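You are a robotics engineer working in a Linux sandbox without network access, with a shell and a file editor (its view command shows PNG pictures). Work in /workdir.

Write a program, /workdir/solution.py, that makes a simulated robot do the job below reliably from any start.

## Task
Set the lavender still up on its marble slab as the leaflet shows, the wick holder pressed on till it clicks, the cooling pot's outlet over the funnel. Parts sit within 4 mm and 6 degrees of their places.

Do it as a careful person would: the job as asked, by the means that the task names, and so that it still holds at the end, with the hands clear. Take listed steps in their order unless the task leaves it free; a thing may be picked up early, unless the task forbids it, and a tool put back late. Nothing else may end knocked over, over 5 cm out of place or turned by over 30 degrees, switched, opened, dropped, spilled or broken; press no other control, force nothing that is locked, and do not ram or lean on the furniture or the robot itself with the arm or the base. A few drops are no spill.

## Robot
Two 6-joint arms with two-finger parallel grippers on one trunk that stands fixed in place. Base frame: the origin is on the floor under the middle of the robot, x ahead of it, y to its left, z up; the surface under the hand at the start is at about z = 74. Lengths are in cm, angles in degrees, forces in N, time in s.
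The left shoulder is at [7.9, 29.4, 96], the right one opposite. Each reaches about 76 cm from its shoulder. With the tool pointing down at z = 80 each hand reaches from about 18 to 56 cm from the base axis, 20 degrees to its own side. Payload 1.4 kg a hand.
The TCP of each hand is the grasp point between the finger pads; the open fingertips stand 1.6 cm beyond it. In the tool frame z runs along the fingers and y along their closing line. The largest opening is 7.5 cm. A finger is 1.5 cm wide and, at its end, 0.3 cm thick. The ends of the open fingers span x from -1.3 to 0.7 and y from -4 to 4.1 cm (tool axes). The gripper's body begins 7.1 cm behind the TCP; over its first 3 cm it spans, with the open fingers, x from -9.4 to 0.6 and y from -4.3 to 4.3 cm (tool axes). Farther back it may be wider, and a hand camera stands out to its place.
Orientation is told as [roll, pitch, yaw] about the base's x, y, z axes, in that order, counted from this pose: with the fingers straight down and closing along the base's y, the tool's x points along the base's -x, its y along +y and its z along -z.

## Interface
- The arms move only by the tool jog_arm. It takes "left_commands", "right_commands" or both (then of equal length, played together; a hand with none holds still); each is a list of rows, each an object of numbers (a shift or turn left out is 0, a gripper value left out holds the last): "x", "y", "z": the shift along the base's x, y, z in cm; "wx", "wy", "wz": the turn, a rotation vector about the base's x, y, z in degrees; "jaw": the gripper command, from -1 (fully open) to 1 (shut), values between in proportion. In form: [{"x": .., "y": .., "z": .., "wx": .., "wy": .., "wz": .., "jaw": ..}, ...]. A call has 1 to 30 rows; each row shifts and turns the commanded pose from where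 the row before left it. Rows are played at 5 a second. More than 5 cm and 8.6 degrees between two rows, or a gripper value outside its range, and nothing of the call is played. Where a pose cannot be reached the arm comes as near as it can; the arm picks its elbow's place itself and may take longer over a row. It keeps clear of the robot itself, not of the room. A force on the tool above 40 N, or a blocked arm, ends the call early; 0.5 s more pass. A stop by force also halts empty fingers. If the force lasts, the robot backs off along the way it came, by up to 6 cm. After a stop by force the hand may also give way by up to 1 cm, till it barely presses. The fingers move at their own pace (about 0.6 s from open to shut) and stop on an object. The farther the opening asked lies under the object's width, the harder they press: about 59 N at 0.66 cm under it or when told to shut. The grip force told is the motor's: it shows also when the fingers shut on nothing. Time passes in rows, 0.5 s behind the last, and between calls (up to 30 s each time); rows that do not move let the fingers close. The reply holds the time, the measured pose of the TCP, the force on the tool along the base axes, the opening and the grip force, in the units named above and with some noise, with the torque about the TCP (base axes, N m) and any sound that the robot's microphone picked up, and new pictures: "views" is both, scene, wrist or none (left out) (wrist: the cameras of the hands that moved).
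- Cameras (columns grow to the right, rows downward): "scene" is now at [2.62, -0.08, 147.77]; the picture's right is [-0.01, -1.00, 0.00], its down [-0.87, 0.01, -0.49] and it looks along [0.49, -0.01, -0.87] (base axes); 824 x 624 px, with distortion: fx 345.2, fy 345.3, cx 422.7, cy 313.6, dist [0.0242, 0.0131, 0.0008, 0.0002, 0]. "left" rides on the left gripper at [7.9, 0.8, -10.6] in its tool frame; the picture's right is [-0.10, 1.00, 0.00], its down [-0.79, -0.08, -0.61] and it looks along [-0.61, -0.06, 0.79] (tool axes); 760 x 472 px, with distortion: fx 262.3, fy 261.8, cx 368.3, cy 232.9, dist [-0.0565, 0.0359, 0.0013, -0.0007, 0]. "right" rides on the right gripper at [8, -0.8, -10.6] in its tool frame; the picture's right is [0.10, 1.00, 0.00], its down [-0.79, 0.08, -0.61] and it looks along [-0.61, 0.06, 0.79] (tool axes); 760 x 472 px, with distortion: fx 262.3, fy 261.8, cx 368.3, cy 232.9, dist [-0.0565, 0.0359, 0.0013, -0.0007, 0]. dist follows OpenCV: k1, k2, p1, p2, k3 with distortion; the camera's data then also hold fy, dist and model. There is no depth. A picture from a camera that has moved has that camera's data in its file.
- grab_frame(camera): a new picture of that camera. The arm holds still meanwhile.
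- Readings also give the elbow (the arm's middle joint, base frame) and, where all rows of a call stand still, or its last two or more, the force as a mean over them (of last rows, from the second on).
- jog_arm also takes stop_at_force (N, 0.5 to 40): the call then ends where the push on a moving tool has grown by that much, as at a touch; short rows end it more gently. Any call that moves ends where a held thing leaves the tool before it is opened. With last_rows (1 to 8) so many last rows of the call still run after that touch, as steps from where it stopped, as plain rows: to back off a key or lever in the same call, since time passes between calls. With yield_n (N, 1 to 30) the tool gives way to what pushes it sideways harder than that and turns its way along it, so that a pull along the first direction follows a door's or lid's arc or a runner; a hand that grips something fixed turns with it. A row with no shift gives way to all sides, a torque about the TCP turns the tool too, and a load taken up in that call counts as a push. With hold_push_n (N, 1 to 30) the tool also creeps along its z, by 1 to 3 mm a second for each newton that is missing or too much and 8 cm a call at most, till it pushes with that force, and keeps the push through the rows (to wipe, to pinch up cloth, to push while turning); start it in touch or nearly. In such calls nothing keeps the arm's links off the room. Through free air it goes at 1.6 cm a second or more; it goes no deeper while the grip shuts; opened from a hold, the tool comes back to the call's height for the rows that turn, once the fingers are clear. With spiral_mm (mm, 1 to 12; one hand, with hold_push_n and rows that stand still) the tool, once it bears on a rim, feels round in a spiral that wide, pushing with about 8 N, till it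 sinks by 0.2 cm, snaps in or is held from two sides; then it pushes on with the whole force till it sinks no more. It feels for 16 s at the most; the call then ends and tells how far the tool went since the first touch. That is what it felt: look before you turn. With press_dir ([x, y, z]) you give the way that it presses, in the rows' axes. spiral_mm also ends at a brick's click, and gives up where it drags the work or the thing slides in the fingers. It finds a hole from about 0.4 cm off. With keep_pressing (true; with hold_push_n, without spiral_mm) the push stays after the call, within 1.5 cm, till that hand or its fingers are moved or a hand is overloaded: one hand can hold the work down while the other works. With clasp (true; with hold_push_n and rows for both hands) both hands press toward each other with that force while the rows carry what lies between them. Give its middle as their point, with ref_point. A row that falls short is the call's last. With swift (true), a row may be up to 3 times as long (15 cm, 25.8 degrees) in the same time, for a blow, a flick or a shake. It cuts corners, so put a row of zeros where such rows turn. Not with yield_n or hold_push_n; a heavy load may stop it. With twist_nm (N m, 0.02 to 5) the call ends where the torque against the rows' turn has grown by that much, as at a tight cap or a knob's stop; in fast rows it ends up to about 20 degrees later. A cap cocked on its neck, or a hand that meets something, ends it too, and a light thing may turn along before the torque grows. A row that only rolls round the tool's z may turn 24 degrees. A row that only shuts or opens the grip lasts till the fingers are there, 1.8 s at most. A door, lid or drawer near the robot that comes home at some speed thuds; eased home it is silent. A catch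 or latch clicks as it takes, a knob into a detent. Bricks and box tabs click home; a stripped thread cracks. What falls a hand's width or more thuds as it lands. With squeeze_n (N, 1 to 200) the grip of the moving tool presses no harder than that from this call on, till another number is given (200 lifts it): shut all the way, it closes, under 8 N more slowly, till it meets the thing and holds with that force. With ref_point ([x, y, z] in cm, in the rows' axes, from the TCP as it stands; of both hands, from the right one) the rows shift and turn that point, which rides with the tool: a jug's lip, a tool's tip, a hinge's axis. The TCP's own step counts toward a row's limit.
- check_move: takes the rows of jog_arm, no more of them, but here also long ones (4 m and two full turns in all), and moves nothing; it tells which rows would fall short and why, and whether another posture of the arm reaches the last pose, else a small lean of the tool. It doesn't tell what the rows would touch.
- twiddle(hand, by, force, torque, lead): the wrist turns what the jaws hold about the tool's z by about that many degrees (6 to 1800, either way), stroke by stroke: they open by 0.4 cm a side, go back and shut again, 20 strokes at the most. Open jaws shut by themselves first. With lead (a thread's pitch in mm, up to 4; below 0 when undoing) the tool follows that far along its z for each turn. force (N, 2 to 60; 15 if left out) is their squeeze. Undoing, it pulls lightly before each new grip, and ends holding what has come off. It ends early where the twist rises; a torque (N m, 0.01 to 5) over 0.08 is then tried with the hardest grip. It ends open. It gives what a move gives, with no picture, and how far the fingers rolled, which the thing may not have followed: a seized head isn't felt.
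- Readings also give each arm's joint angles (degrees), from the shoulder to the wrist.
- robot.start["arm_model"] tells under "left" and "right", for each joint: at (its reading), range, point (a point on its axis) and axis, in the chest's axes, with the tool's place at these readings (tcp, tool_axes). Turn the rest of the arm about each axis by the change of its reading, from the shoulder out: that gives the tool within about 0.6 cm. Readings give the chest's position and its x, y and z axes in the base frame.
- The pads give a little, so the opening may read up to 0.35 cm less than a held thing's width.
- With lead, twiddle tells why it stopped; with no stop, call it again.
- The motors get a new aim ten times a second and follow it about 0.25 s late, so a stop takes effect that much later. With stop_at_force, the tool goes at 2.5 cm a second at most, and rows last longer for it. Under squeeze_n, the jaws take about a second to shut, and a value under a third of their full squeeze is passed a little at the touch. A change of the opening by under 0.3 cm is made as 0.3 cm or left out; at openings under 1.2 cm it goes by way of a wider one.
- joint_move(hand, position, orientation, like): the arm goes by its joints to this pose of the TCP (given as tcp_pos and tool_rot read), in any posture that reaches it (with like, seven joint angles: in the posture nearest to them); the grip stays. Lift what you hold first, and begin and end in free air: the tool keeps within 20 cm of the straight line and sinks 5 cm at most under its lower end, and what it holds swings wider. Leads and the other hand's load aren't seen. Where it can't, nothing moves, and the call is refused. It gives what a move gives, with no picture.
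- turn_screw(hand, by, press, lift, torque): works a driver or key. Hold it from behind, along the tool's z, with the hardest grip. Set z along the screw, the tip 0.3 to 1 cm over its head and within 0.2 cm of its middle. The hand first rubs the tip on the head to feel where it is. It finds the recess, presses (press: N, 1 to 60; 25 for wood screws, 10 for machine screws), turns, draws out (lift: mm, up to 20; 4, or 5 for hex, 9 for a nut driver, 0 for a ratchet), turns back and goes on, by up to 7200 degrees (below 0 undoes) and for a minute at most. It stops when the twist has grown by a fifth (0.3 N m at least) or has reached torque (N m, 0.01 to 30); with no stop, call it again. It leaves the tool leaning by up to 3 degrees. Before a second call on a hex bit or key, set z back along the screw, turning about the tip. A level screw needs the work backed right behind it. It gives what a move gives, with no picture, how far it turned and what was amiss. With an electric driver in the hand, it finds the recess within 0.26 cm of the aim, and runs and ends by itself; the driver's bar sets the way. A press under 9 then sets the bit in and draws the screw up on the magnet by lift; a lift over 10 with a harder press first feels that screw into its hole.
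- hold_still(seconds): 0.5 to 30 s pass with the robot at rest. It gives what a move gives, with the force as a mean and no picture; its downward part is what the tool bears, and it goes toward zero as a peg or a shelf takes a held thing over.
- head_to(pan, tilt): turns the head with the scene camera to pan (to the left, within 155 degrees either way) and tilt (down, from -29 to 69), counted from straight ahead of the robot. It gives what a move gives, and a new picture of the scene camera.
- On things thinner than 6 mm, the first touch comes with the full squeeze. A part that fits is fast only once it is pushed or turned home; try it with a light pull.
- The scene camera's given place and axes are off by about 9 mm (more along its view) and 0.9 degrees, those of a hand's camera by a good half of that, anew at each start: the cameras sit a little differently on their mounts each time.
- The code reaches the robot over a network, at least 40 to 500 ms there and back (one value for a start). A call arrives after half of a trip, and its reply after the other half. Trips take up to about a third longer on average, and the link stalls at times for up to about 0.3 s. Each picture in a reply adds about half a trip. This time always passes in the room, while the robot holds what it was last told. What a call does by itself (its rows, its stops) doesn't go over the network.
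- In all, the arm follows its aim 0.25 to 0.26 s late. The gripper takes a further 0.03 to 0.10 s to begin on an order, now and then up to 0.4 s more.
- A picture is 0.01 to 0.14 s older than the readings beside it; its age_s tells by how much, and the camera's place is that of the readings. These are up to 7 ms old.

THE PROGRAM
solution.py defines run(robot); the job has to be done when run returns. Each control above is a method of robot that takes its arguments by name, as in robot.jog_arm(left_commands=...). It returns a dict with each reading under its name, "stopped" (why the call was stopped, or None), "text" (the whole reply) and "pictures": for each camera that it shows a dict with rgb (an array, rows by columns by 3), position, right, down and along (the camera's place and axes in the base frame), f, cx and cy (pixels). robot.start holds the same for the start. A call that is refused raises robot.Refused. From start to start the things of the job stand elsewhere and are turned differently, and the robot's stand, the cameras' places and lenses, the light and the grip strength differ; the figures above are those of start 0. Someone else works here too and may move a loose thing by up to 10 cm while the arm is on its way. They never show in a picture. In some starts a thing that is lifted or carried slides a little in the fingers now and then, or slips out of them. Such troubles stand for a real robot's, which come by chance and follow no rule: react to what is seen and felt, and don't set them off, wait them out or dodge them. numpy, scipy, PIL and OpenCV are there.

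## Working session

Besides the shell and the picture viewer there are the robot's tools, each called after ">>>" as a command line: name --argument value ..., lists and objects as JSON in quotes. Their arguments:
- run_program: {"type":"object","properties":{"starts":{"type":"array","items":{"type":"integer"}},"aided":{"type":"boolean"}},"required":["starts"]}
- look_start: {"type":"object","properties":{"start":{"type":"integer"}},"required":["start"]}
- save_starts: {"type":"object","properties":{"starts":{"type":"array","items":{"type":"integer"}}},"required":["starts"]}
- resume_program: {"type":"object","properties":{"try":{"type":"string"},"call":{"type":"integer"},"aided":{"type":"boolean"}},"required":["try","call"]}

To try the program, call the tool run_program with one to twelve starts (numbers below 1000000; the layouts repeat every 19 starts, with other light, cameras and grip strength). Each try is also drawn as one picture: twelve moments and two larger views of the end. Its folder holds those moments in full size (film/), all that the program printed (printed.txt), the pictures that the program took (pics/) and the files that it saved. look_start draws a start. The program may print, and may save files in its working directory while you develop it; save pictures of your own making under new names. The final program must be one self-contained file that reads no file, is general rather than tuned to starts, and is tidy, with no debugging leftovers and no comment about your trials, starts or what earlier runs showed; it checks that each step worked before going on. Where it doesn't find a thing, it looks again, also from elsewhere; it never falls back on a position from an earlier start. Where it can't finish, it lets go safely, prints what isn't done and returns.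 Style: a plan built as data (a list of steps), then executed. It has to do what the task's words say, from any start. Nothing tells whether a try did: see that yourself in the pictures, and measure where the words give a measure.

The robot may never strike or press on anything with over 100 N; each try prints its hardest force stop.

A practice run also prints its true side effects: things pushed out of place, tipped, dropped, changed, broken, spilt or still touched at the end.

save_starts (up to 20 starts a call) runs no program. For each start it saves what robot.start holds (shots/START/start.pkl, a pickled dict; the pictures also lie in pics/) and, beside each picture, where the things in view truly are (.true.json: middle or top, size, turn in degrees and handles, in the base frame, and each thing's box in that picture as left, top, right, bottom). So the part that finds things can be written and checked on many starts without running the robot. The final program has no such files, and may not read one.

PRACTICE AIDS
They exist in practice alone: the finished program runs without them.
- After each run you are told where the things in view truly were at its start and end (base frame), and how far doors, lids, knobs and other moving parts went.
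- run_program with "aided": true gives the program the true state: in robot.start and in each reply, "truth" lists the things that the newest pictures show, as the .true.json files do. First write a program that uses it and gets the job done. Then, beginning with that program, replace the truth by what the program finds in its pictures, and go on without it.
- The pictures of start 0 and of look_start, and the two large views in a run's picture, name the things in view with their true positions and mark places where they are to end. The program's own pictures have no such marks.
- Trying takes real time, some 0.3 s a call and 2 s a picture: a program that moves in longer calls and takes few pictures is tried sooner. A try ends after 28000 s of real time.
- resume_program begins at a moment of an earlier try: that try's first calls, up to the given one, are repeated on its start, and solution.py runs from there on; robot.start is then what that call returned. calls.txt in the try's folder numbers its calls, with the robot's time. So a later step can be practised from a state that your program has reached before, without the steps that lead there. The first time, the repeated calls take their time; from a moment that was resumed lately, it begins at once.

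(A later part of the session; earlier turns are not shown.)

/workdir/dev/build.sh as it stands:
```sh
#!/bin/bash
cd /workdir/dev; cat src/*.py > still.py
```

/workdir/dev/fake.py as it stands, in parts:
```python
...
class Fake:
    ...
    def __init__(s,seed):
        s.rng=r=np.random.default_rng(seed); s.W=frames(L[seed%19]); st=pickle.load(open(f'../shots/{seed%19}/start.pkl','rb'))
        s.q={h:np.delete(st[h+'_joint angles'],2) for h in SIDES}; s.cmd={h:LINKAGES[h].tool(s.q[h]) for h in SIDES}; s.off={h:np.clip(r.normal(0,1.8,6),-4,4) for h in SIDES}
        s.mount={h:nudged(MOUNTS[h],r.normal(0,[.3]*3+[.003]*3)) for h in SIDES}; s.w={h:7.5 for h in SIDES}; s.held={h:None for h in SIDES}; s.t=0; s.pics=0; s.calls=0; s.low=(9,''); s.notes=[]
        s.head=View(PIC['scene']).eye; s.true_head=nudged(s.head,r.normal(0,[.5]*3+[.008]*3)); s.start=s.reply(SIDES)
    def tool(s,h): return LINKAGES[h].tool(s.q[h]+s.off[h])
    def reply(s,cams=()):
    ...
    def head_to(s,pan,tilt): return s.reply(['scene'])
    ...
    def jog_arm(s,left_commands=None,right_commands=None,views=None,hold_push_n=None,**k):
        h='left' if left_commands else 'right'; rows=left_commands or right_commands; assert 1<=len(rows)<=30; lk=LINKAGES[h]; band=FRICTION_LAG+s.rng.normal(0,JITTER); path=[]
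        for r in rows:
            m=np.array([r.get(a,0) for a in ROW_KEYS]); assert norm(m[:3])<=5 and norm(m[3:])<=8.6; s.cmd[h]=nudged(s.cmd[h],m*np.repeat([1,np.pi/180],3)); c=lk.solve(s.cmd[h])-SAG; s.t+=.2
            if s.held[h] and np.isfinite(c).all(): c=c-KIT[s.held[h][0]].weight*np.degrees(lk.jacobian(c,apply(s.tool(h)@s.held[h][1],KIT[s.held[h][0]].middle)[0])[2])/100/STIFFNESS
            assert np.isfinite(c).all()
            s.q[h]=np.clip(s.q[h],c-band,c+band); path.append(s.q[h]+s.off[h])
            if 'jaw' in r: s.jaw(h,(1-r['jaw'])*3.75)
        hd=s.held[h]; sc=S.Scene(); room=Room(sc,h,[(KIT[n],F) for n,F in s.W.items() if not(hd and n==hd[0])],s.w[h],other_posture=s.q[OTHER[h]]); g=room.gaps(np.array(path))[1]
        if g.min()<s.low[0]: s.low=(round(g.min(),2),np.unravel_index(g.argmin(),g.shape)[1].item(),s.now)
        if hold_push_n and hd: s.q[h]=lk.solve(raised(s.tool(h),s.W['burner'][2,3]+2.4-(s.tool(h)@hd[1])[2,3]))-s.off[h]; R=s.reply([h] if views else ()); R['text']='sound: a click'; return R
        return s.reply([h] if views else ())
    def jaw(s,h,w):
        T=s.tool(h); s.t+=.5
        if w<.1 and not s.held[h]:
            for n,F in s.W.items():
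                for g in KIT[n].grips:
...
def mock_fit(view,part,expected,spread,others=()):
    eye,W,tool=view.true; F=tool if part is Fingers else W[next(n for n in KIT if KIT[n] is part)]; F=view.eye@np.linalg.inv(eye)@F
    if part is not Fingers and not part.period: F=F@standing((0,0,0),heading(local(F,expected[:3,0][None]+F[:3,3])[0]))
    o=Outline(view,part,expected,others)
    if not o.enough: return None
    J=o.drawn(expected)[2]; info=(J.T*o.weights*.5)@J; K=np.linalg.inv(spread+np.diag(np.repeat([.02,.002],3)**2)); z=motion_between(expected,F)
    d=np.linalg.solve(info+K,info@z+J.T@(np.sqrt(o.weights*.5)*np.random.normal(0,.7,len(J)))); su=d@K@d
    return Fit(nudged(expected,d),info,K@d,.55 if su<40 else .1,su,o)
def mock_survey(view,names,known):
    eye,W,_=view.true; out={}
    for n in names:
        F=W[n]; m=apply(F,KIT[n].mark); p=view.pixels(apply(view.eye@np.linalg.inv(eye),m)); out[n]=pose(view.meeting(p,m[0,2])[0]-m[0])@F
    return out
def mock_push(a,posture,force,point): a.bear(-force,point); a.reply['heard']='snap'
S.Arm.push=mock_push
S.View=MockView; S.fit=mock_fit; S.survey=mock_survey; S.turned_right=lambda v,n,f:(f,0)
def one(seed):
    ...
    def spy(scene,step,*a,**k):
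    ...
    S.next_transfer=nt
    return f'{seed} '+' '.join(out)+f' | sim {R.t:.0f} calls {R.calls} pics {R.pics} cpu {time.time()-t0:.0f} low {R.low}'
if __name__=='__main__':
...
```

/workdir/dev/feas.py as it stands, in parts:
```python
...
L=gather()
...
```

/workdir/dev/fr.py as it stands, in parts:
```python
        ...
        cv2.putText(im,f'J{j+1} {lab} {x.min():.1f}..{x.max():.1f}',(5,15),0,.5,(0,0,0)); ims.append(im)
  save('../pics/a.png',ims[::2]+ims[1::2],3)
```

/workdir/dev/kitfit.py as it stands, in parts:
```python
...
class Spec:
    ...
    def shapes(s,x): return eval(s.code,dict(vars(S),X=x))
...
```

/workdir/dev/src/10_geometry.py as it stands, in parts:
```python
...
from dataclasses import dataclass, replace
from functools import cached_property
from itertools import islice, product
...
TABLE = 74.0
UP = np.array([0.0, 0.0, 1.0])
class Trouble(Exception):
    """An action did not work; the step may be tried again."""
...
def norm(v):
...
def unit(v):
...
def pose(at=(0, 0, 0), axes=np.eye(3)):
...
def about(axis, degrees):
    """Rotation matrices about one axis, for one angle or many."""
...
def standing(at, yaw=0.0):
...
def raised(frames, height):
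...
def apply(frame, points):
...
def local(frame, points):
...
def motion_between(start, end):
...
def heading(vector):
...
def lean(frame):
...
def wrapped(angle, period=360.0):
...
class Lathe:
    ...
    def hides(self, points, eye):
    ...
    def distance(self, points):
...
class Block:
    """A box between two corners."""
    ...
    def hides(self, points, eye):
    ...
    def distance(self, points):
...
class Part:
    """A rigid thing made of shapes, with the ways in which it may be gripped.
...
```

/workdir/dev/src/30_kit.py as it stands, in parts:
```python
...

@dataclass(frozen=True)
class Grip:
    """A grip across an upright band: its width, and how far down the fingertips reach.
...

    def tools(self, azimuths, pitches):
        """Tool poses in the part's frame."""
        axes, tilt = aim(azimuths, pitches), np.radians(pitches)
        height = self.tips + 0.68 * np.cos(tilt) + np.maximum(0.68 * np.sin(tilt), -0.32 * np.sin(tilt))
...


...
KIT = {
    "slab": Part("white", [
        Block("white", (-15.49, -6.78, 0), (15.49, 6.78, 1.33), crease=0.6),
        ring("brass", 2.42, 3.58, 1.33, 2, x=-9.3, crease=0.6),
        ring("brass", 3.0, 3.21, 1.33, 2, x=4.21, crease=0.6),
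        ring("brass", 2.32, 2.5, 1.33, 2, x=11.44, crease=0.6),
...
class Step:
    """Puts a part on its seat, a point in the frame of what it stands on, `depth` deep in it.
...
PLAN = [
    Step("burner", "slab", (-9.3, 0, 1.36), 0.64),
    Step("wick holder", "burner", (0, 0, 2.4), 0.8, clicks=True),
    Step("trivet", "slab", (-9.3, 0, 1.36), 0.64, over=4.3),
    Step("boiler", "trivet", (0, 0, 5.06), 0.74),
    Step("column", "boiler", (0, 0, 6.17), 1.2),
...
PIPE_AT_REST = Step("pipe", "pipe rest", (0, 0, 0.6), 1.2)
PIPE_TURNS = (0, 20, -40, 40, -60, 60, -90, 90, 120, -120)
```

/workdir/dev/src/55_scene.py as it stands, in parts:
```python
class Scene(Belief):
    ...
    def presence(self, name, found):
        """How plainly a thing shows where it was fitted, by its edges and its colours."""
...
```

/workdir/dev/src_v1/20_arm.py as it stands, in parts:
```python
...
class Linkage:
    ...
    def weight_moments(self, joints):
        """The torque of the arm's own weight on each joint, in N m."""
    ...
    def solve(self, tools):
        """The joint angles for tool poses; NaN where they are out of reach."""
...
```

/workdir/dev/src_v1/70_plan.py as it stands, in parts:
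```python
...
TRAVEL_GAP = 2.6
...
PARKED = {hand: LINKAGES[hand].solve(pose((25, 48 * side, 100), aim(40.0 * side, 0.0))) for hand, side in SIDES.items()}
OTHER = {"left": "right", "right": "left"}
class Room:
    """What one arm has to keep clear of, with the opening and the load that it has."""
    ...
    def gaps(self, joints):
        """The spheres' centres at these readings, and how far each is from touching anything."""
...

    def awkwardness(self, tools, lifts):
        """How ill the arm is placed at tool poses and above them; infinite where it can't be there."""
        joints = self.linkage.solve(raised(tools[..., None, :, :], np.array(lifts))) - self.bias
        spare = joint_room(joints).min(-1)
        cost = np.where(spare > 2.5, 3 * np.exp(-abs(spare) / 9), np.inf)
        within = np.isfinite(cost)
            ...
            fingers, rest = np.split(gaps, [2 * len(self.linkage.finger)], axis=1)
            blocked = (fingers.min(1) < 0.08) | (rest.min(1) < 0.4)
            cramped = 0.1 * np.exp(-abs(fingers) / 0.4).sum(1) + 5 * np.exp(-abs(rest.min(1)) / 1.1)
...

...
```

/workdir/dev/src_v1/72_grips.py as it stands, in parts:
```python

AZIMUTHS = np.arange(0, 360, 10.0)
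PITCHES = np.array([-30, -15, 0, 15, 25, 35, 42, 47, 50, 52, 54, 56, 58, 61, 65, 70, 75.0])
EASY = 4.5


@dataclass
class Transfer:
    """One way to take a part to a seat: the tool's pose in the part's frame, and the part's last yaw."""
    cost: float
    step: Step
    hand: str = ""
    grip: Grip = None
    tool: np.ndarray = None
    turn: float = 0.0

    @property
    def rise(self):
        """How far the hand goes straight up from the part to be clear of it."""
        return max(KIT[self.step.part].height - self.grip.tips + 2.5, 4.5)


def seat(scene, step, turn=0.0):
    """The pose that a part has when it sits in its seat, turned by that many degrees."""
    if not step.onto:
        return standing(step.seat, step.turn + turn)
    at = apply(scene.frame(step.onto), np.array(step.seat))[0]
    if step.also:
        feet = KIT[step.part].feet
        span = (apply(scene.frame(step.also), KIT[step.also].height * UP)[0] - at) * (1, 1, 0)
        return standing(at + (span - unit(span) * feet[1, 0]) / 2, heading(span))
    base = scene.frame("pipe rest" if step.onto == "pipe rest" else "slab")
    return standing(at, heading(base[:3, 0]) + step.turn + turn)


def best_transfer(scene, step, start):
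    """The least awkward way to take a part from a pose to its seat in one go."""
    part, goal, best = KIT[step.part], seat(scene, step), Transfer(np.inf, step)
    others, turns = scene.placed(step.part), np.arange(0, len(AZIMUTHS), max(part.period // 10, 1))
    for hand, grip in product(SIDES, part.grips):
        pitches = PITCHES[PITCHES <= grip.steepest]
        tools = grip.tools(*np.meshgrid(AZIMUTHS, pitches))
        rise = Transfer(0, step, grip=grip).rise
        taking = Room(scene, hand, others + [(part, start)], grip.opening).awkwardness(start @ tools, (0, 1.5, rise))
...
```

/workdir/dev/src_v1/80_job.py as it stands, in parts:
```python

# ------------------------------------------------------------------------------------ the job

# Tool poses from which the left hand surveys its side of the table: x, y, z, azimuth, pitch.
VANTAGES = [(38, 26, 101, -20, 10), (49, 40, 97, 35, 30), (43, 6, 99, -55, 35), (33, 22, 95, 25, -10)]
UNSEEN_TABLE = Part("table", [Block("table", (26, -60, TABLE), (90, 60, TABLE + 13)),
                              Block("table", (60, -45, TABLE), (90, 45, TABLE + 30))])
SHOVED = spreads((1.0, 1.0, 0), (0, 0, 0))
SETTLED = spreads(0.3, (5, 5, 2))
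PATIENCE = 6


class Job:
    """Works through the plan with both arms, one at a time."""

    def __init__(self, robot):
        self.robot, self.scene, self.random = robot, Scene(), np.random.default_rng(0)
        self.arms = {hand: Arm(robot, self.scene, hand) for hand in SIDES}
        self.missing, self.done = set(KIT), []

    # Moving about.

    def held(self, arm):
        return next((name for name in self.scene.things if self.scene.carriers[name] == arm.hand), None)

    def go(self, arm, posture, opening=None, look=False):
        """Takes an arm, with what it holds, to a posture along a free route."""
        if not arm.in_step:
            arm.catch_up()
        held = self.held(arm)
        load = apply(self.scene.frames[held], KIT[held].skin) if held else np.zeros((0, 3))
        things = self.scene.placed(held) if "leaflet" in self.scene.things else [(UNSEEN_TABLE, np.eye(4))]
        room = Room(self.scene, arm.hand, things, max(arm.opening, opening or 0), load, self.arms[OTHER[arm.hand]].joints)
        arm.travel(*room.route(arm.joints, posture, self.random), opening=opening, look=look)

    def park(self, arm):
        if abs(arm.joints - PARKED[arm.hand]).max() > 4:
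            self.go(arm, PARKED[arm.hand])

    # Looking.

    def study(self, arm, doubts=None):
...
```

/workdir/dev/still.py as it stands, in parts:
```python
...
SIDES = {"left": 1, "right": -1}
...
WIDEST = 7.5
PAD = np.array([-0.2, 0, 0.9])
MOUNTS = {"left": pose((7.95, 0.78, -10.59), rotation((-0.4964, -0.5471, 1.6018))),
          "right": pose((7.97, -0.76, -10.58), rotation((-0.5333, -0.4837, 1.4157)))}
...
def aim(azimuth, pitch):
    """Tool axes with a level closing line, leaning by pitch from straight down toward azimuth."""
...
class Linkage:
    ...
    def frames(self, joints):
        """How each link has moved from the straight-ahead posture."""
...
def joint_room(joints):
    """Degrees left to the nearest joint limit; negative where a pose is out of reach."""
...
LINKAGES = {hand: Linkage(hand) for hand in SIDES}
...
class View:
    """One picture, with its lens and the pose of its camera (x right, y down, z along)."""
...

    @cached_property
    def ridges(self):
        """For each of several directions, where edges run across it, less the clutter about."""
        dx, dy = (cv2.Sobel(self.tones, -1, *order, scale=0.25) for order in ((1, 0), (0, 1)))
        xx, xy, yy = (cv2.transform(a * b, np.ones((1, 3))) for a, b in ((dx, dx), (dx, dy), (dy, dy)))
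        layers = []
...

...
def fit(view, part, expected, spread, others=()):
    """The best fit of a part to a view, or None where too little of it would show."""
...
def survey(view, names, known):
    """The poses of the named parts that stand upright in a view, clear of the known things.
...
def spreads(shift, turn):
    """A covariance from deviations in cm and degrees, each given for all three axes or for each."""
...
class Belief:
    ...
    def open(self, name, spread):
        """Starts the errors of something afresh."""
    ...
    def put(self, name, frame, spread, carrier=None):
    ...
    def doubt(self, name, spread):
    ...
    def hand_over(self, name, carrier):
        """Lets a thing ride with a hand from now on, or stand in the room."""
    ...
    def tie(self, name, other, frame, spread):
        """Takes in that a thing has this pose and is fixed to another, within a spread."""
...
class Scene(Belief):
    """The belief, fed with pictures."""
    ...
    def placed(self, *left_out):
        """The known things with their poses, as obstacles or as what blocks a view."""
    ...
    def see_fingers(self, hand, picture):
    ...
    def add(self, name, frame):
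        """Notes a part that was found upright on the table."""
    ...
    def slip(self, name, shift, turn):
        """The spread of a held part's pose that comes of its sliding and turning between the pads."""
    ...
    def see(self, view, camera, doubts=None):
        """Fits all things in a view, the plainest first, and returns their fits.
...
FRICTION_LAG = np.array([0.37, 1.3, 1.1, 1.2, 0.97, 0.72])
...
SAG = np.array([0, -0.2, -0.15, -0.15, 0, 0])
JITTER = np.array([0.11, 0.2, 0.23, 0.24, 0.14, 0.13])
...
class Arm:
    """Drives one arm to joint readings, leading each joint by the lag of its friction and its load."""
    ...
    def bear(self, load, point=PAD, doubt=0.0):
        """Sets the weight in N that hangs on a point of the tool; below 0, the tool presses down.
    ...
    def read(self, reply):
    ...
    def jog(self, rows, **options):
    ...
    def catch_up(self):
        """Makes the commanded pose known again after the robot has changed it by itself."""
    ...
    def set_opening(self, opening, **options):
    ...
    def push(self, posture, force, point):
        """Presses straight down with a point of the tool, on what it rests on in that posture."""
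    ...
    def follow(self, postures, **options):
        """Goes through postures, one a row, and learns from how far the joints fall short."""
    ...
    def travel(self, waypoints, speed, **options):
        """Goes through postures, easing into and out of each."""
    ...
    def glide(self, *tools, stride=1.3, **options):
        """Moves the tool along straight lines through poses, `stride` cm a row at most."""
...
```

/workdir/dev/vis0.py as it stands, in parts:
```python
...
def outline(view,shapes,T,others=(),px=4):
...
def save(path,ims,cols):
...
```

```bash
cd /workdir/dev && python - <<'EOF'
def sub(path,old,new,count=1):
    s=open(path).read(); assert s.count(old)>=1,(path,old); open(path,'w').write(s.replace(old,new,count))
sub('src/10_geometry.py','from functools import cached_property','from functools import cache, cached_property')
k='src/30_kit.py'
sub(k,'''@dataclass(frozen=True)
class Grip:''','''AZIMUTHS = np.arange(0, 360, 10.0)
PITCHES = np.array([-30, -15, 0, 15, 25, 35, 42, 47, 50, 52, 54, 56, 58, 61, 65, 70, 75.0])


@dataclass(frozen=True)
class Grip:''')
sub(k,'''    def tools(self, azimuths, pitches):
        """Tool poses in the part's frame."""
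''','''    @cached_property
    def tools(self):
        """Tool poses in the part's frame, a row for each pitch and a column for each azimuth."""
        azimuths, pitches = np.meshgrid(AZIMUTHS, PITCHES[PITCHES <= self.steepest])
''')
p='src/70_plan.py'
sub(p,'''    def awkwardness(self, tools, lifts):
        """How ill the arm is placed at tool poses and above them; infinite where it can't be there."""''','''    def awkwardness(self, tools, lifts, care=1.0):
        """How ill the arm is placed at tool poses and above them; infinite where it can't be there."""''')
sub(p,'spare > 2.5,','spare > 2.5 * care,')
sub(p,'(fingers.min(1) < 0.08) | (rest.min(1) < 0.4)','(fingers.min(1) < 0.08 * care) | (rest.min(1) < 0.4 * care)')
open('src/72_grips.py','w').write('''

EASY = 4.5


@dataclass
class Transfer:
    """One way to take a part to a seat: the hand, its grip, and the tool's pose in the part's frame."""
    cost: float
    step: Step
    hand: str = ""
    grip: Grip = None
    tool: np.ndarray = None

    @property
    def rise(self):
        """How far the hand goes straight up from the part to be clear of it."""
        return max(KIT[self.step.part].height - self.grip.tips + 2.5, 4.5)

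    @property
    def lifts(self):
        """The heights above the seat at which the arm has to have room."""
        return 0, 1.5, max(self.step.approach, self.rise)


def seat(scene, step):
    """The pose that a part has when it sits in its seat."""
    if not step.onto:
        return standing(step.seat, step.turn)
    at = apply(scene.frame(step.onto), np.array(step.seat))[0]
    if step.also:
        span = (apply(scene.frame(step.also), KIT[step.also].height * UP)[0] - at) * (1, 1, 0)
        return standing(at + (span - unit(span) * KIT[step.part].feet[1, 0]) / 2, heading(span))
    base = scene.frame("pipe rest" if step.onto == "pipe rest" else "slab")
    return standing(at, heading(base[:3, 0]) + step.turn)


@cache
def strangeness(part, hand, grip):
    """A cost for each tool pose of a grip: for its lean, and if its camera would miss the part's tip."""
    cost = ((180 - lean(grip.tools)) / 50) ** 2
    for index in np.ndindex(cost.shape) if part.tip else ():
        eye, tip = grip.tools[index] @ MOUNTS[hand], np.array([part.tip], float)
        right, down, along = local(eye, tip)[0]
        in_view = abs(right) < 1.2 * along and -0.78 * along < down < 0.33 * along
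        cost[index] += 1.5 * (not in_view or part.shapes[0].hides(tip, eye[:3, 3])[0])
    return cost


def best_transfer(scene, step, start):
    """The least awkward way to take a part from a pose to its seat in one go."""
    part, goal, others = KIT[step.part], seat(scene, step), scene.placed(step.part)
    turns, ways = range(0, len(AZIMUTHS), max(part.period // 10, 1)), []
    for hand, grip in product(SIDES, part.grips):
        way = Transfer(np.inf, step, hand, grip)
        cost = Room(scene, hand, others + [(part, start)], grip.opening).awkwardness(start @ grip.tools, (0, 1.5, way.rise))
        if np.isfinite(cost).any():
            giving = Room(scene, hand, others + [(part, goal)], grip.opening).awkwardness(goal @ grip.tools, way.lifts)
            cost += np.min([np.roll(giving, k, axis=1) for k in turns], axis=0) + strangeness(part, hand, grip)
        ways.append(replace(way, cost=cost.min(), tool=grip.tools.reshape(-1, 4, 4)[cost.argmin()]))
    return min(ways, key=lambda way: way.cost)


def stopovers(scene, name, random):
    """Places where a part can be put down to be gripped anew."""
    if name == "pipe":
        stops = [replace(PIPE_AT_REST, turn=turn) for turn in PIPE_TURNS]
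    else:
        stops = [Step(name, "", (x, y, TABLE), 0.3, turn=turn)
                 for x, y, turn in random.uniform((33, -35, 0), (58, 35, 360), (200, 3))]
    for stop in stops:
        skin = apply(seat(scene, stop), KIT[name].skin)
        if all(other.distance(local(frame, skin)).min() > 2.5 for other, frame in scene.placed(name, stop.onto)):
            yield stop


def next_transfer(scene, step, random):
    """Straight to the seat where that is easy, else to the best stopover on the way."""
    start = scene.frame(step.part)
    best = best_transfer(scene, step, start)
    lowest = best.cost
    for stop in islice(stopovers(scene, step.part, random), 10):
        if lowest < EASY:
            break
        leg = best_transfer(scene, stop, start)
        if leg.cost + 0.7 < lowest:
            cost = max(leg.cost, best_transfer(scene, step, seat(scene, stop)).cost) + 0.7
            if cost < lowest:
                best, lowest = leg, cost
    if np.isinf(lowest):
        raise Trouble(f"no arm can take the {step.part} to its place")
    return best


class Landing:
    """The way of a held part down into a seat, at the yaw that suits the arm best as the part now hangs."""

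    def __init__(self, arm, transfer):
        self.arm, self.scene, self.transfer, self.step = arm, arm.scene, transfer, transfer.step
        self.name, self.part = self.step.part, KIT[self.step.part]
        turns = standing((0, 0, 0), np.arange(0, 360.0, self.part.period or 5))
        tools = seat(self.scene, self.step) @ turns @ np.linalg.inv(self.scene.frames[self.name])
        room = Room(self.scene, arm.hand, self.scene.placed(self.name), transfer.grip.opening)
        costs = room.awkwardness(tools, transfer.lifts, care=0.3)
        self.cost, self.turn, self.aside = costs.min(), turns[costs.argmin()], (0, 0, 0)

    @property
    def goal(self):
        return seat(self.scene, self.step) @ pose(self.aside) @ self.turn

    @property
    def height(self):
        """How far the part's highest foot is above its seat."""
        return (apply(self.scene.frame(self.name), self.part.feet) - apply(self.goal, self.part.feet))[:, 2].max()

    def tool(self, lift):
        return raised(self.goal, lift) @ np.linalg.inv(self.scene.frames[self.name])

    def trim(self, lift, tolerance, tries):
        feet = apply(self.scene.frames[self.name], self.part.feet)
        weights = np.r_[1, 1, 0.45, np.array([3, 3, 3 if self.part.period else 0.5]) + norm(feet[-1] - feet[0]) / 3]
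        self.arm.trim(self.tool(lift), feet.mean(0), weights, tolerance, tries)
''')
open('src/80_job.py','w').write('''

# ------------------------------------------------------------------------------------ the job

# Tool poses from which the left hand surveys its side of the table: x, y, z, azimuth, pitch.
VANTAGES = [(38, 26, 101, -20, 10), (49, 40, 97, 35, 30), (43, 6, 99, -55, 35), (33, 22, 95, 25, -10)]
# The spaces that the arms keep out of as long as the slab or the leaflet has not been seen.
UNSEEN = {"slab": Part("table", [Block("table", (26, -60, TABLE), (90, 60, TABLE + 13))]),
          "leaflet": Part("table", [Block("table", (60, -45, TABLE), (90, 45, TABLE + 30))])}
# How far from the middle of its seat a part is lowered, try after try.
SEEKING = [(0, 0, 0), (0, 0, 0), (0.25, 0, 0), (-0.25, 0, 0), (0, 0.25, 0), (0, -0.25, 0)]
SHOVED = spreads((1.0, 1.0, 0), 0)
SETTLED = spreads(0.3, (5, 5, 2))
PATIENCE = 8


class Job:
    """Works through the plan with both arms, one at a time."""

    def __init__(self, robot):
        self.robot, self.scene, self.random = robot, Scene(), np.random.default_rng(0)
        self.arms = {hand: Arm(robot, self.scene, hand) for hand in SIDES}
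        self.done, self.fallen, self.transfer = [], set(), None

    # Moving about.

    def held(self, arm):
        return next((name for name in self.scene.things if self.scene.carriers[name] == arm.hand), None)

    def room(self, arm, opening):
        held = self.held(arm)
        load = apply(self.scene.frames[held], KIT[held].skin) if held else np.zeros((0, 3))
        things = self.scene.placed(held) + [(UNSEEN[name], np.eye(4)) for name in self.scene.missing if name in UNSEEN]
        return Room(self.scene, arm.hand, things, opening, load, self.arms[OTHER[arm.hand]].joints)

    def go(self, arm, posture, opening=None, look=False):
        """Takes an arm, with what it holds, to a posture along a free route."""
        if not self.held(arm):
            arm.catch_up()
        route = self.room(arm, max(arm.opening, opening or 0)).route(arm.joints, posture, self.random)
        arm.travel(*route, opening=opening, look=look)

    def park(self, arm):
        if abs(arm.joints - PARKED[arm.hand]).max() > 4:
            self.go(arm, PARKED[arm.hand])

    # Looking.

    def is_gone(self, name, found):
        """Whether a thing that ought to be in plain view is not there."""
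        return found.outline.share > 0.6 and found.quality < 0.15 and self.scene.presence(name, found) < 0.2

    def lose(self, name):
        """Forgets where a part is; it will be looked for, standing or lying."""
        self.fallen.add(name)
        for each in ("pipe", "pipe rest") if name in ("pipe", "pipe rest") else (name,):
            if each == name or not (self.scene.carriers[each] or each in self.built):
                self.scene.lose(each)

    @property
    def built(self):
        return {name for step in self.done for name in (step.part, step.onto)}

    def study(self, arm, name, doubt):
        """Learns from the picture that came with the arm's last move; returns the named part's fit."""
        camera = arm.hand + " camera"
        fits = self.scene.see(self.scene.view(camera, arm.reply["pictures"][arm.hand]), camera, {name: doubt})
        for other in fits.keys() - self.built - {name}:
            if self.is_gone(other, fits[other]):
                self.lose(other)
        return fits.get(name)

    def sight(self, arm, name, doubt):
        """Studies the last picture, which has to show the named part unless that is hidden."""
        found = self.study(arm, name, doubt)
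        if name not in self.scene.things or found and self.scene.presence(name, found) < 0.38:
            self.lose(name)
            raise Trouble(f"the {name} is not where it should be")

    def watch(self, arm, tilt=2.5):
        """Studies the last picture for how the held part lies in the fingers."""
        name, step = self.held(arm), self.transfer.step
        if not self.grips(arm):
            raise Trouble(f"the {name} has slipped out")
        self.scene.doubt(name, self.scene.slip(name, 0.02, 0.025, 0.5, 0.3))
        self.study(arm, name, self.scene.slip(name, 0.5, (0.2, 0.1, 0.2), 9, tilt))
        if step.onto in self.scene.missing:
            raise Trouble(f"the {step.onto} has been moved")

    def search(self, camera, picture):
        """Looks all over a picture for the missing parts."""
        scene, view = self.scene, self.scene.view(camera, picture)
        if scene.missing:
            known = {name: scene.frame(name) for name in scene.things}
            for name, frame in survey(view, scene.missing, known, self.fallen).items():
                scene.add(name, frame)
        return scene.see(view, camera)

    def search_from_head(self):
        for arm in self.arms.values():
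            self.park(arm)
        picture = self.robot.head_to(pan=0, tilt=57)["pictures"]["scene"]
        if "head" not in self.scene.frames:
            self.scene.put("head", View(picture).eye, spreads((0.7, 0.7, 0.9), 0.7))
        return self.search("head", picture)

    def tour(self, arm):
        """Takes a hand to each of its free vantages, and yields the pictures that it takes there."""
        side = SIDES[arm.hand]
        self.park(self.arms[OTHER[arm.hand]])
        for x, y, z, azimuth, pitch in VANTAGES:
            with suppress(Trouble):
                posture = arm.posture(pose((x, y * side, z), aim(float(azimuth * side), float(pitch))))
                if self.room(arm, WIDEST).gaps(posture[None])[1].min() > TRAVEL_GAP:
                    self.go(arm, posture, WIDEST, look=True)
                    yield arm.reply["pictures"][arm.hand]

    def find(self, needed):
        """Looks for the missing parts with the head, and then for the needed ones with the hands."""
        def lacking():
            return needed & {*self.scene.missing, *(name for name, plain in self.scene.unsure.items() if plain < 0.12)}

        if set(self.scene.missing) - {"leaflet"}:
            self.search_from_head()
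        for arm in self.arms.values():
            pictures = self.tour(arm)
            while lacking() and (picture := next(pictures, None)):
                self.search(arm.hand + " camera", picture)
        for name in needed.intersection(self.scene.missing):
            raise Trouble(f"the {name} is nowhere to be seen")

    def get_to_know(self):
        """Finds the parts, and the errors of each arm from how the table looks to its camera."""
        for arm in self.arms.values():
            self.scene.see_fingers(arm.hand, self.robot.start["pictures"][arm.hand])
        self.search_from_head()
        for arm in self.arms.values():
            for picture in self.tour(arm):
                self.scene.see_fingers(arm.hand, picture)
                self.search(arm.hand + " camera", picture)

    # Taking and giving.

    def grips(self, arm):
        return arm.opening > self.transfer.grip.width / 2.5

    def pick(self, arm):
        """Lines the open hand up with the part by sight, grips it and lifts it."""
        transfer, scene = self.transfer, self.scene
        name, grip = transfer.step.part, transfer.grip
        part, planned = KIT[name], scene.frame(name)

        def tool(lift):
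            return raised(scene.frame(name) @ transfer.tool, lift)

        self.park(self.arms[OTHER[arm.hand]])
        self.go(arm, arm.posture(tool(transfer.rise)), grip.opening, look=True)
        self.sight(arm, name, SHOVED)
        if norm(apply(scene.frame(name), part.skin) - apply(planned, part.skin)).max() > 1.2:
            raise Trouble(f"the {name} stands elsewhere than it seemed")
        arm.glide(tool(transfer.rise - 1), tool(0.7), look=True)
        self.sight(arm, name, SHOVED / 10)
        arm.glide(tool(0), stride=0.5)
        arm.trim(tool(0), PAD, np.array([1, 1.2, 0.8, 3, 3, 3]), 0.17, tries=3)
        arm.set_opening(0, squeeze_n=grip.squeeze)
        if not (self.grips(arm) and -0.5 < arm.opening - grip.width < 0.35):
            self.lose(name)
            raise Trouble(f"the fingers did not close on the {name} as they should")
        scene.hand_over(name, arm.hand)
        scene.unsure.pop(name, None)
        scene.doubt(name, scene.slip(name, 0, (0.05, 0.15, 0.05), 1, 1.5))
        arm.bear(part.weight, apply(scene.frames[name], part.middle)[0], doubt=0.25)
        arm.glide(raised(arm.tool, 1.2), raised(arm.tool, transfer.rise), look=True)
        self.watch(arm, tilt=6)

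    def carry(self, arm):
        """Takes the held part to above its seat; if it has shifted in the fingers on the way, plans anew."""
        step = self.transfer.step
        for _ in range(3):
            landing = Landing(arm, self.transfer)
            if np.isinf(landing.cost):
                raise Trouble(f"the {step.part} hangs so that it can't be put in its place")
            planned = landing.tool(0)
            self.go(arm, arm.posture(landing.tool(step.approach)), look=True)
            self.watch(arm)
            if norm(motion_between(planned, landing.tool(0)) * (1, 1, 1, 15, 15, 15)) < 1.3:
                break
        return landing

    def lower(self, arm, landing):
        """Lines the held part up just above its seat and lowers it; tells whether it went in."""
        step = landing.step
        arm.glide(landing.tool(step.approach - 0.7), landing.tool(step.depth + 0.6), look=True)
        arm.bear(arm.load, arm.load_point)
        self.watch(arm)
        landing.trim(step.depth + 0.35, 0.11, 4)
        for lift in np.arange(step.depth - 0.9, 0.8, -2.0):
            arm.glide(landing.tool(lift), stride=0.5)
            if landing.height > lift + 0.5:
                return False
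            landing.trim(lift, 0.15, 2)
        arm.glide(landing.tool(0), stride=0.5, look=True)
        self.watch(arm)
        if step.clicks:
            return self.press(arm, landing)
        if landing.height > 0.15:
            arm.glide(landing.tool(-0.2), stride=0.5)
        return landing.height < np.clip(0.45 * step.depth, 0.28, 0.6)

    def press(self, arm, landing):
        """Presses the held part down, ever harder, till it clicks; then takes the push back."""
        resting, home, load = arm.joints, raised(arm.tool, -landing.height), arm.load
        with suppress(Trouble):
            for force in (8, 13, 17, 21, 25, 29, 33, 37):
                if not arm.clicked:
                    arm.push(resting, force, self.scene.frames[landing.name][:3, 3])
        arm.bear(load)
        arm.follow(np.array([arm.posture(home) if arm.clicked else resting] * 2))
        return arm.clicked

    def place(self, arm):
        """Puts the held part into its seat, lets it go and looks at it."""
        landing = self.carry(arm)
        for landing.aside in SEEKING:
            if self.lower(arm, landing):
                break
            arm.glide(raised(arm.tool, landing.step.approach - 0.7 - landing.height))
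        else:
            raise Trouble(f"the {landing.name} does not go into its seat")
        self.release(arm)
        self.sight(arm, landing.name, SETTLED)

    def release(self, arm):
        """Lets the held part rest in its seat, opens and draws the hand up."""
        scene, step = self.scene, self.transfer.step
        scene.hand_over(step.part, None)
        scene.doubt(step.part, spreads((0.1, 0.1, 0.15), (2, 2, 0.5 * bool(KIT[step.part].period))))
        goal = seat(scene, step)
        yaw, play = heading((goal if step.also else scene.frame(step.part))[:3, 0]), 0.15 if step.onto else 5
        scene.tie(step.part, step.onto, standing(goal[:3, 3], yaw),
                  spreads((play, play, 0.05), (0.5, 0.5, 0.7 if step.also else 10)))
        if arm.load > 0.5:
            arm.push(arm.joints, 0, arm.load_point)
        arm.bear(0)
        arm.set_opening(self.transfer.grip.opening)
        arm.glide(raised(arm.tool, self.transfer.rise), look=True)

    # Mishaps.

    def withdraw(self, arm):
        """Opens an empty hand, or one that can't help letting go, and lifts it as far as it easily goes."""
        if self.held(arm):
            self.lose(self.held(arm))
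        arm.bear(0)
        arm.set_opening(max(arm.opening, self.transfer.grip.opening))
        lifts = [raised(arm.tool, lift) for lift in (11, 8, 5, 3, 1.5)]
        for tool in islice((tool for tool in lifts if joint_room(self.scene.posture(arm.hand, tool)) > 2), 1):
            arm.glide(tool)

    def set_down(self, arm):
        """Puts the held part on a free place, from where it can be gripped anew."""
        stops = islice(stopovers(self.scene, self.held(arm), self.random), 30)
        landings = [Landing(arm, replace(self.transfer, step=stop)) for stop in stops]
        if not landings:
            raise Trouble(f"there is no room for the {self.held(arm)}")
        self.transfer = min(landings, key=lambda landing: landing.cost).transfer
        arm.glide(raised(arm.tool, 1.5))
        self.place(arm)

    def recover(self):
        """Leaves the working hand empty and in free air."""
        arm = self.arms[self.transfer.hand]
        if not (self.held(arm) and self.grips(arm)):
            self.withdraw(arm)
        elif self.transfer.step.clicks and arm.clicked:
            self.release(arm)
        else:
            self.set_down(arm)
        self.transfer = None

    def leave(self):
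        """Puts down what is still held, if need be just where it is, and takes the hands away."""
        with suppress(Trouble):
            if self.transfer:
                self.recover()
        for arm in self.arms.values():
            with suppress(Trouble):
                if self.held(arm):
                    gap = apply(self.scene.frame(self.held(arm)), KIT[self.held(arm)].skin)[:, 2].min() - TABLE
                    with suppress(Trouble):
                        arm.jog([{"z": -gap / 20}] * 20, stop_at_force=15)
                    arm.catch_up()
                    self.withdraw(arm)
                self.park(arm)

    # The plan.

    def is_done(self, step):
        """Whether a part has clicked home or, for the others, sits upright in the middle of its seat."""
        if step.clicks:
            return any(arm.clicked for arm in self.arms.values())
        if {step.part, step.onto} - set(self.scene.things) or self.scene.carriers[step.part]:
            return False
        frame, goal, part = self.scene.frame(step.part), seat(self.scene, step), KIT[step.part]
        turn = wrapped(heading(frame[:3, 0]) - heading(goal[:3, 0]), part.period or 1)
        off = apply(frame, part.feet) - apply(goal, part.feet)
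        return norm(off[:, :2]).max() < 0.38 and abs(off[:, 2]).max() < 0.35 and max(lean(frame), abs(turn)) < 4.5

    def carry_out(self, step):
        """Does one step of the plan, going on from wherever a mishap leaves its part."""
        for _ in range(PATIENCE):
            try:
                if self.transfer:
                    self.recover()
                if not self.is_done(step):
                    self.find({step.part, step.onto})
                    self.transfer = next_transfer(self.scene, step, self.random)
                    self.pick(self.arms[self.transfer.hand])
                    self.place(self.arms[self.transfer.hand])
                    self.transfer = None
                if self.is_done(step):
                    self.done.append(step)
                    return
            except Trouble as trouble:
                print(f"Trouble with the {step.part}: {trouble}.")
        raise Trouble(f"the {step.part} does not get to its place")

    def inspect(self):
        """Takes a last look at the whole still, and strikes off the steps whose parts are gone."""
        fits = self.search_from_head()
        self.done = [step for step in self.done if not (step.part in fits and self.is_gone(step.part, fits[step.part]))]


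def run(robot):
    job = Job(robot)
    try:
        job.get_to_know()
        for step in PLAN:
            job.carry_out(step)
        job.inspect()
    except (Trouble, robot.Refused, np.linalg.LinAlgError) as trouble:
        print(f"Stopped: {trouble}.")
        job.leave()
    undone = [f"{step.part} onto {step.onto}" for step in PLAN if step not in job.done]
    print("Not done: " + ", ".join(undone) + "." if undone else "The still is set up.")
''')
EOF
./build.sh && python -c "
import still as S,time
for n,p in S.KIT.items():
    if p.topples: print(n,p.resting(p.topples)[:3,3].round(2))
"
```

```text
burner [-1.6 -0.   2.2]
wick holder [-0.95  0.01  1.05]
column [-2.86  0.01  2.88]
sieve [-3.   -0.01  2.4 ]
flask [-2.5  0.   2.1]
funnel [-1.21 -0.    0.33]
pedestal [-3.5  -0.    2.79]
coil [-5.23  0.02  3.01]
thermometer [-0.75  0.01  0.08]
```

```bash
cd /workdir/dev && export OMP_NUM_THREADS=1 OPENBLAS_NUM_THREADS=1; python - <<'EOF'
def sub(path,old,new,count=1):
    s=open(path).read(); assert s.count(old)>=1,(path,old); open(path,'w').write(s.replace(old,new,count))
j='src/80_job.py'
sub(j,'''        for landing.aside in SEEKING:
''','''        for aside in SEEKING:
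            landing.aside = aside
''')
sub(j,'''        for _ in range(PATIENCE):
            try:''','''        for arm in self.arms.values():
            arm.clicked = False
        for _ in range(PATIENCE):
            try:''')
f='fake.py'
sub(f,"band=FRICTION_LAG+s.rng.normal(0,JITTER); path=[]","M=lk.weight_moments(s.q[h]); jit=s.rng.normal(0,JITTER); path=[]")
sub(f,"c=lk.solve(s.cmd[h])-SAG; s.t+=.2","c=lk.solve(s.cmd[h]); M=lk.weight_moments(c); c=c-SAG_PER_MOMENT*M; band=FRICTION_LAG+LAG_PER_MOMENT*abs(M)+jit; s.t+=.2")
sub(f,"            if 'jaw' in r: s.jaw(h,(1-r['jaw'])*3.75)\n","""            if 'jaw' in r: s.jaw(h,(1-r['jaw'])*3.75)
            if s.held[h] and s.held[h][0] in s.drops and (s.tool(h)@s.held[h][1])[2,3]>s.W[s.held[h][0]][2,3]+3:
                n=s.held[h][0]; s.drops.remove(n); s.held[h]=None; s.w[h]=0; s.cmd={a:LINKAGES[a].tool(s.q[a]) for a in SIDES}
                if KIT[n].topples:
                    for _ in range(50):
                        F=standing(np.r_[s.W[n][:2,3]+s.rng.normal(0,1.5,2),74],s.rng.uniform(0,360))@KIT[n].resting(KIT[n].topples)
                        if all(KIT[m].distance(local(G,apply(F,KIT[n].skin))).min()>0 for m,G in s.W.items() if m!=n): s.W[n]=F; break
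                R=s.reply(); R['stopped']='left the tool'; return R
""")
sub(f,"s.notes=[]\n","s.notes=[]; s.drops=list(r.choice([p.part for p in PLAN],int(os.environ.get('DROPS',0)),replace=False))\n")
sub(f,"def mock_survey(view,names,known):","def mock_survey(view,names,known,fallen=()):")
sub(f,"def mock_push(a,posture,force,point): a.bear(-force,point); a.reply['heard']='snap'","def mock_push(a,posture,force,point): a.bear(-force,point); a.clicked|=force>10")
sub(f,"S.turned_right=lambda v,n,f:(f,0)","S.turned_right=lambda v,n,f:(f,.3); S.Scene.presence=lambda s,n,f:f.quality")
sub(f,"F=F@standing((0,0,0),heading(local(F,expected[:3,0][None]+F[:3,3])[0]))","F=F@standing((0,0,0),heading(local(F,expected[:3,1][None]+F[:3,3])[0])-90)")
sub(f,"low {R.low}'","low {R.low} {R.notes}'")
EOF
./build.sh; time python fake.py 0 2 5 6 10 14 2>&1 | cut -c1-900
```

```text
0 bul15 wil15 trl15 bol15 col25 sil25 dol35 flr15 fur15 per25 por25 cor35 pir42 thr42 [The still is set up.] | sim 454 calls 227 pics 110 cpu 55 low (np.float64(0.08), 41, 'burner') ['burner:[-0.12  0.27 -0.16]', 'dome:[0.17 0.12 0.12]', 'funnel:[-0.13 -0.17 -0.22]', 'coil:[ 0.22 -0.01 -0.07]']
2 bul25 wil15 trl15 bol25 col25 sil35 dol35 flr25 [Trouble with the funnel: no arm can take the funnel to its place.] [Trouble with the funnel: no arm can take the funnel to its place.] [Trouble with the funnel: no arm can take the funnel to its place.] [Trouble with the funnel: no arm can take the funnel to its place.] [Trouble with the funnel: no arm can take the funnel to its place.] [Trouble with the funnel: no arm can take the funnel to its place.] [Trouble with the funnel: no arm can take the funnel to its place.] [Trouble with the funnel: no arm can take the funnel to its place.] [Stopped: the funnel does not get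 to its place.] [Not done: funnel onto flask, pedestal onto slab, pot onto pedestal, coil onto pot, pipe onto dome, thermometer onto pipe.] | sim 280 calls 142 pics 67 cpu 44 low (np.float64(0.04), 0, 'burner') ['burner:[-0.36  0.11 -0.25]', 'boiler:[-0.2   0.1  -0.19]']
5 bur15 wir25 trr15 bor35 col54 sir25 dol61 flr42 fur25 per15 por15 cor70 pir54(4) thr35 [The still is set up.] | sim 497 calls 234 pics 110 cpu 71 low (np.float64(0.08), 0, 'burner') ['trivet:[-0.07  0.19 -0.19]', 'dome:[-0.05  0.07 -0.47]', 'pipe:[-0.14 -0.15 -0.04]']
6 bul35 wil35 trr42 bol42 col47 sil47 dol50 flr15 fur47 per15 por25 cor35 pi*r47 pir54(4) thr47 [The still is set up.] | sim 508 calls 245 pics 117 cpu 64 low (np.float64(-0.11), 41, 'pipe') ['trivet:[-0.09 -0.17 -0.36]', 'pipe:[ 0.14 -0.13 -0.46]']
10 bul25 wil42 trl25 bol25 col42 sir35 dol35 flr15 fur15 per15 po*r25 por15 cor25 pir42 [Trouble with the thermometer: no arm can take the thermometer to its place.] [Trouble with the thermometer: no arm can take the thermometer to its place.] [Trouble with the thermometer: no arm can take the thermometer to its place.] [Trouble with the thermometer: no arm can take the thermometer to its place.] [Trouble with the thermometer: no arm can take the thermometer to its place.] [Trouble with the thermometer: no arm can take the thermometer to its place.] [Trouble with the thermometer: no arm can take the thermometer to its place.] [Trouble with the thermometer: no arm can take the thermometer to its place.] [Stopped: the thermometer does not get to its place.] [Not done: thermometer onto pipe.] | sim 454 calls 230 pics 109 cpu 60 low (np.float64(-0.17), 41, 'burner') ['burner:[-0.17  0.11 -0.
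14 bur15 wil25 trl25 bor47 [Trouble with the boiler: no free way for the arm.] [Trouble with the boiler: no free way for the arm.] [Trouble with the boiler: no free way for the arm.] bor35 [Trouble with the column: no arm can take the column to its place.] [Trouble with the column: no arm can take the column to its place.] [Trouble with the column: no arm can take the column to its place.] [Trouble with the column: no arm can take the column to its place.] [Trouble with the column: no arm can take the column to its place.] [Trouble with the column: no arm can take the column to its place.] [Trouble with the column: no arm can take the column to its place.] [Trouble with the column: no arm can take the column to its place.] [Stopped: the column does not get to its place.] [Not done: column onto boiler, sieve onto column, dome onto column, flask onto slab, funnel onto flask, pedestal onto 
real	3m2.276s
user	5m52.592s
sys	0m0.847s
```

```bash
cd /workdir/dev && export OMP_NUM_THREADS=1 OPENBLAS_NUM_THREADS=1; cat > top.py <<'EOF'
from feas import *
def top(s,k=4.6):
    W=frames(L[s]); im=np.full((int(78*k),int(124*k),3),255,np.uint8)
    P=lambda p:np.c_[(62-p[:,1])*k,(92-p[:,0])*k].astype(np.int32)
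    for n,F in W.items():
        h=cv2.convexHull(P(apply(F,KIT[n].skin))); cv2.polylines(im,[h],True,(0,0,0),1); cv2.putText(im,n[:4],tuple(int(x) for x in P(apply(F,KIT[n].middle))[0]-(12,-3)),0,.38,(220,0,0),1)
    for st in PLAN:
        if st.part in('burner','flask'): cv2.circle(im,tuple(int(x) for x in P(apply(W['slab'],np.array(st.seat)))[0]),int(k*(4 if st.part=='burner' else 2)),(0,0,255),1)
    for h in SIDES: cv2.circle(im,tuple(int(x) for x in P(LINKAGES[h].base[None])[0]),int(k*55),(0,170,0),1)
    cv2.putText(im,str(s),(5,20),0,.7,(0,0,0),2); return im
save('../pics/a.png',[top(int(a)) for a in sys.argv[1:]],3)
EOF
python top.py 2 10 14 5 6 1 7 8 9
```

```text
(no output)
```

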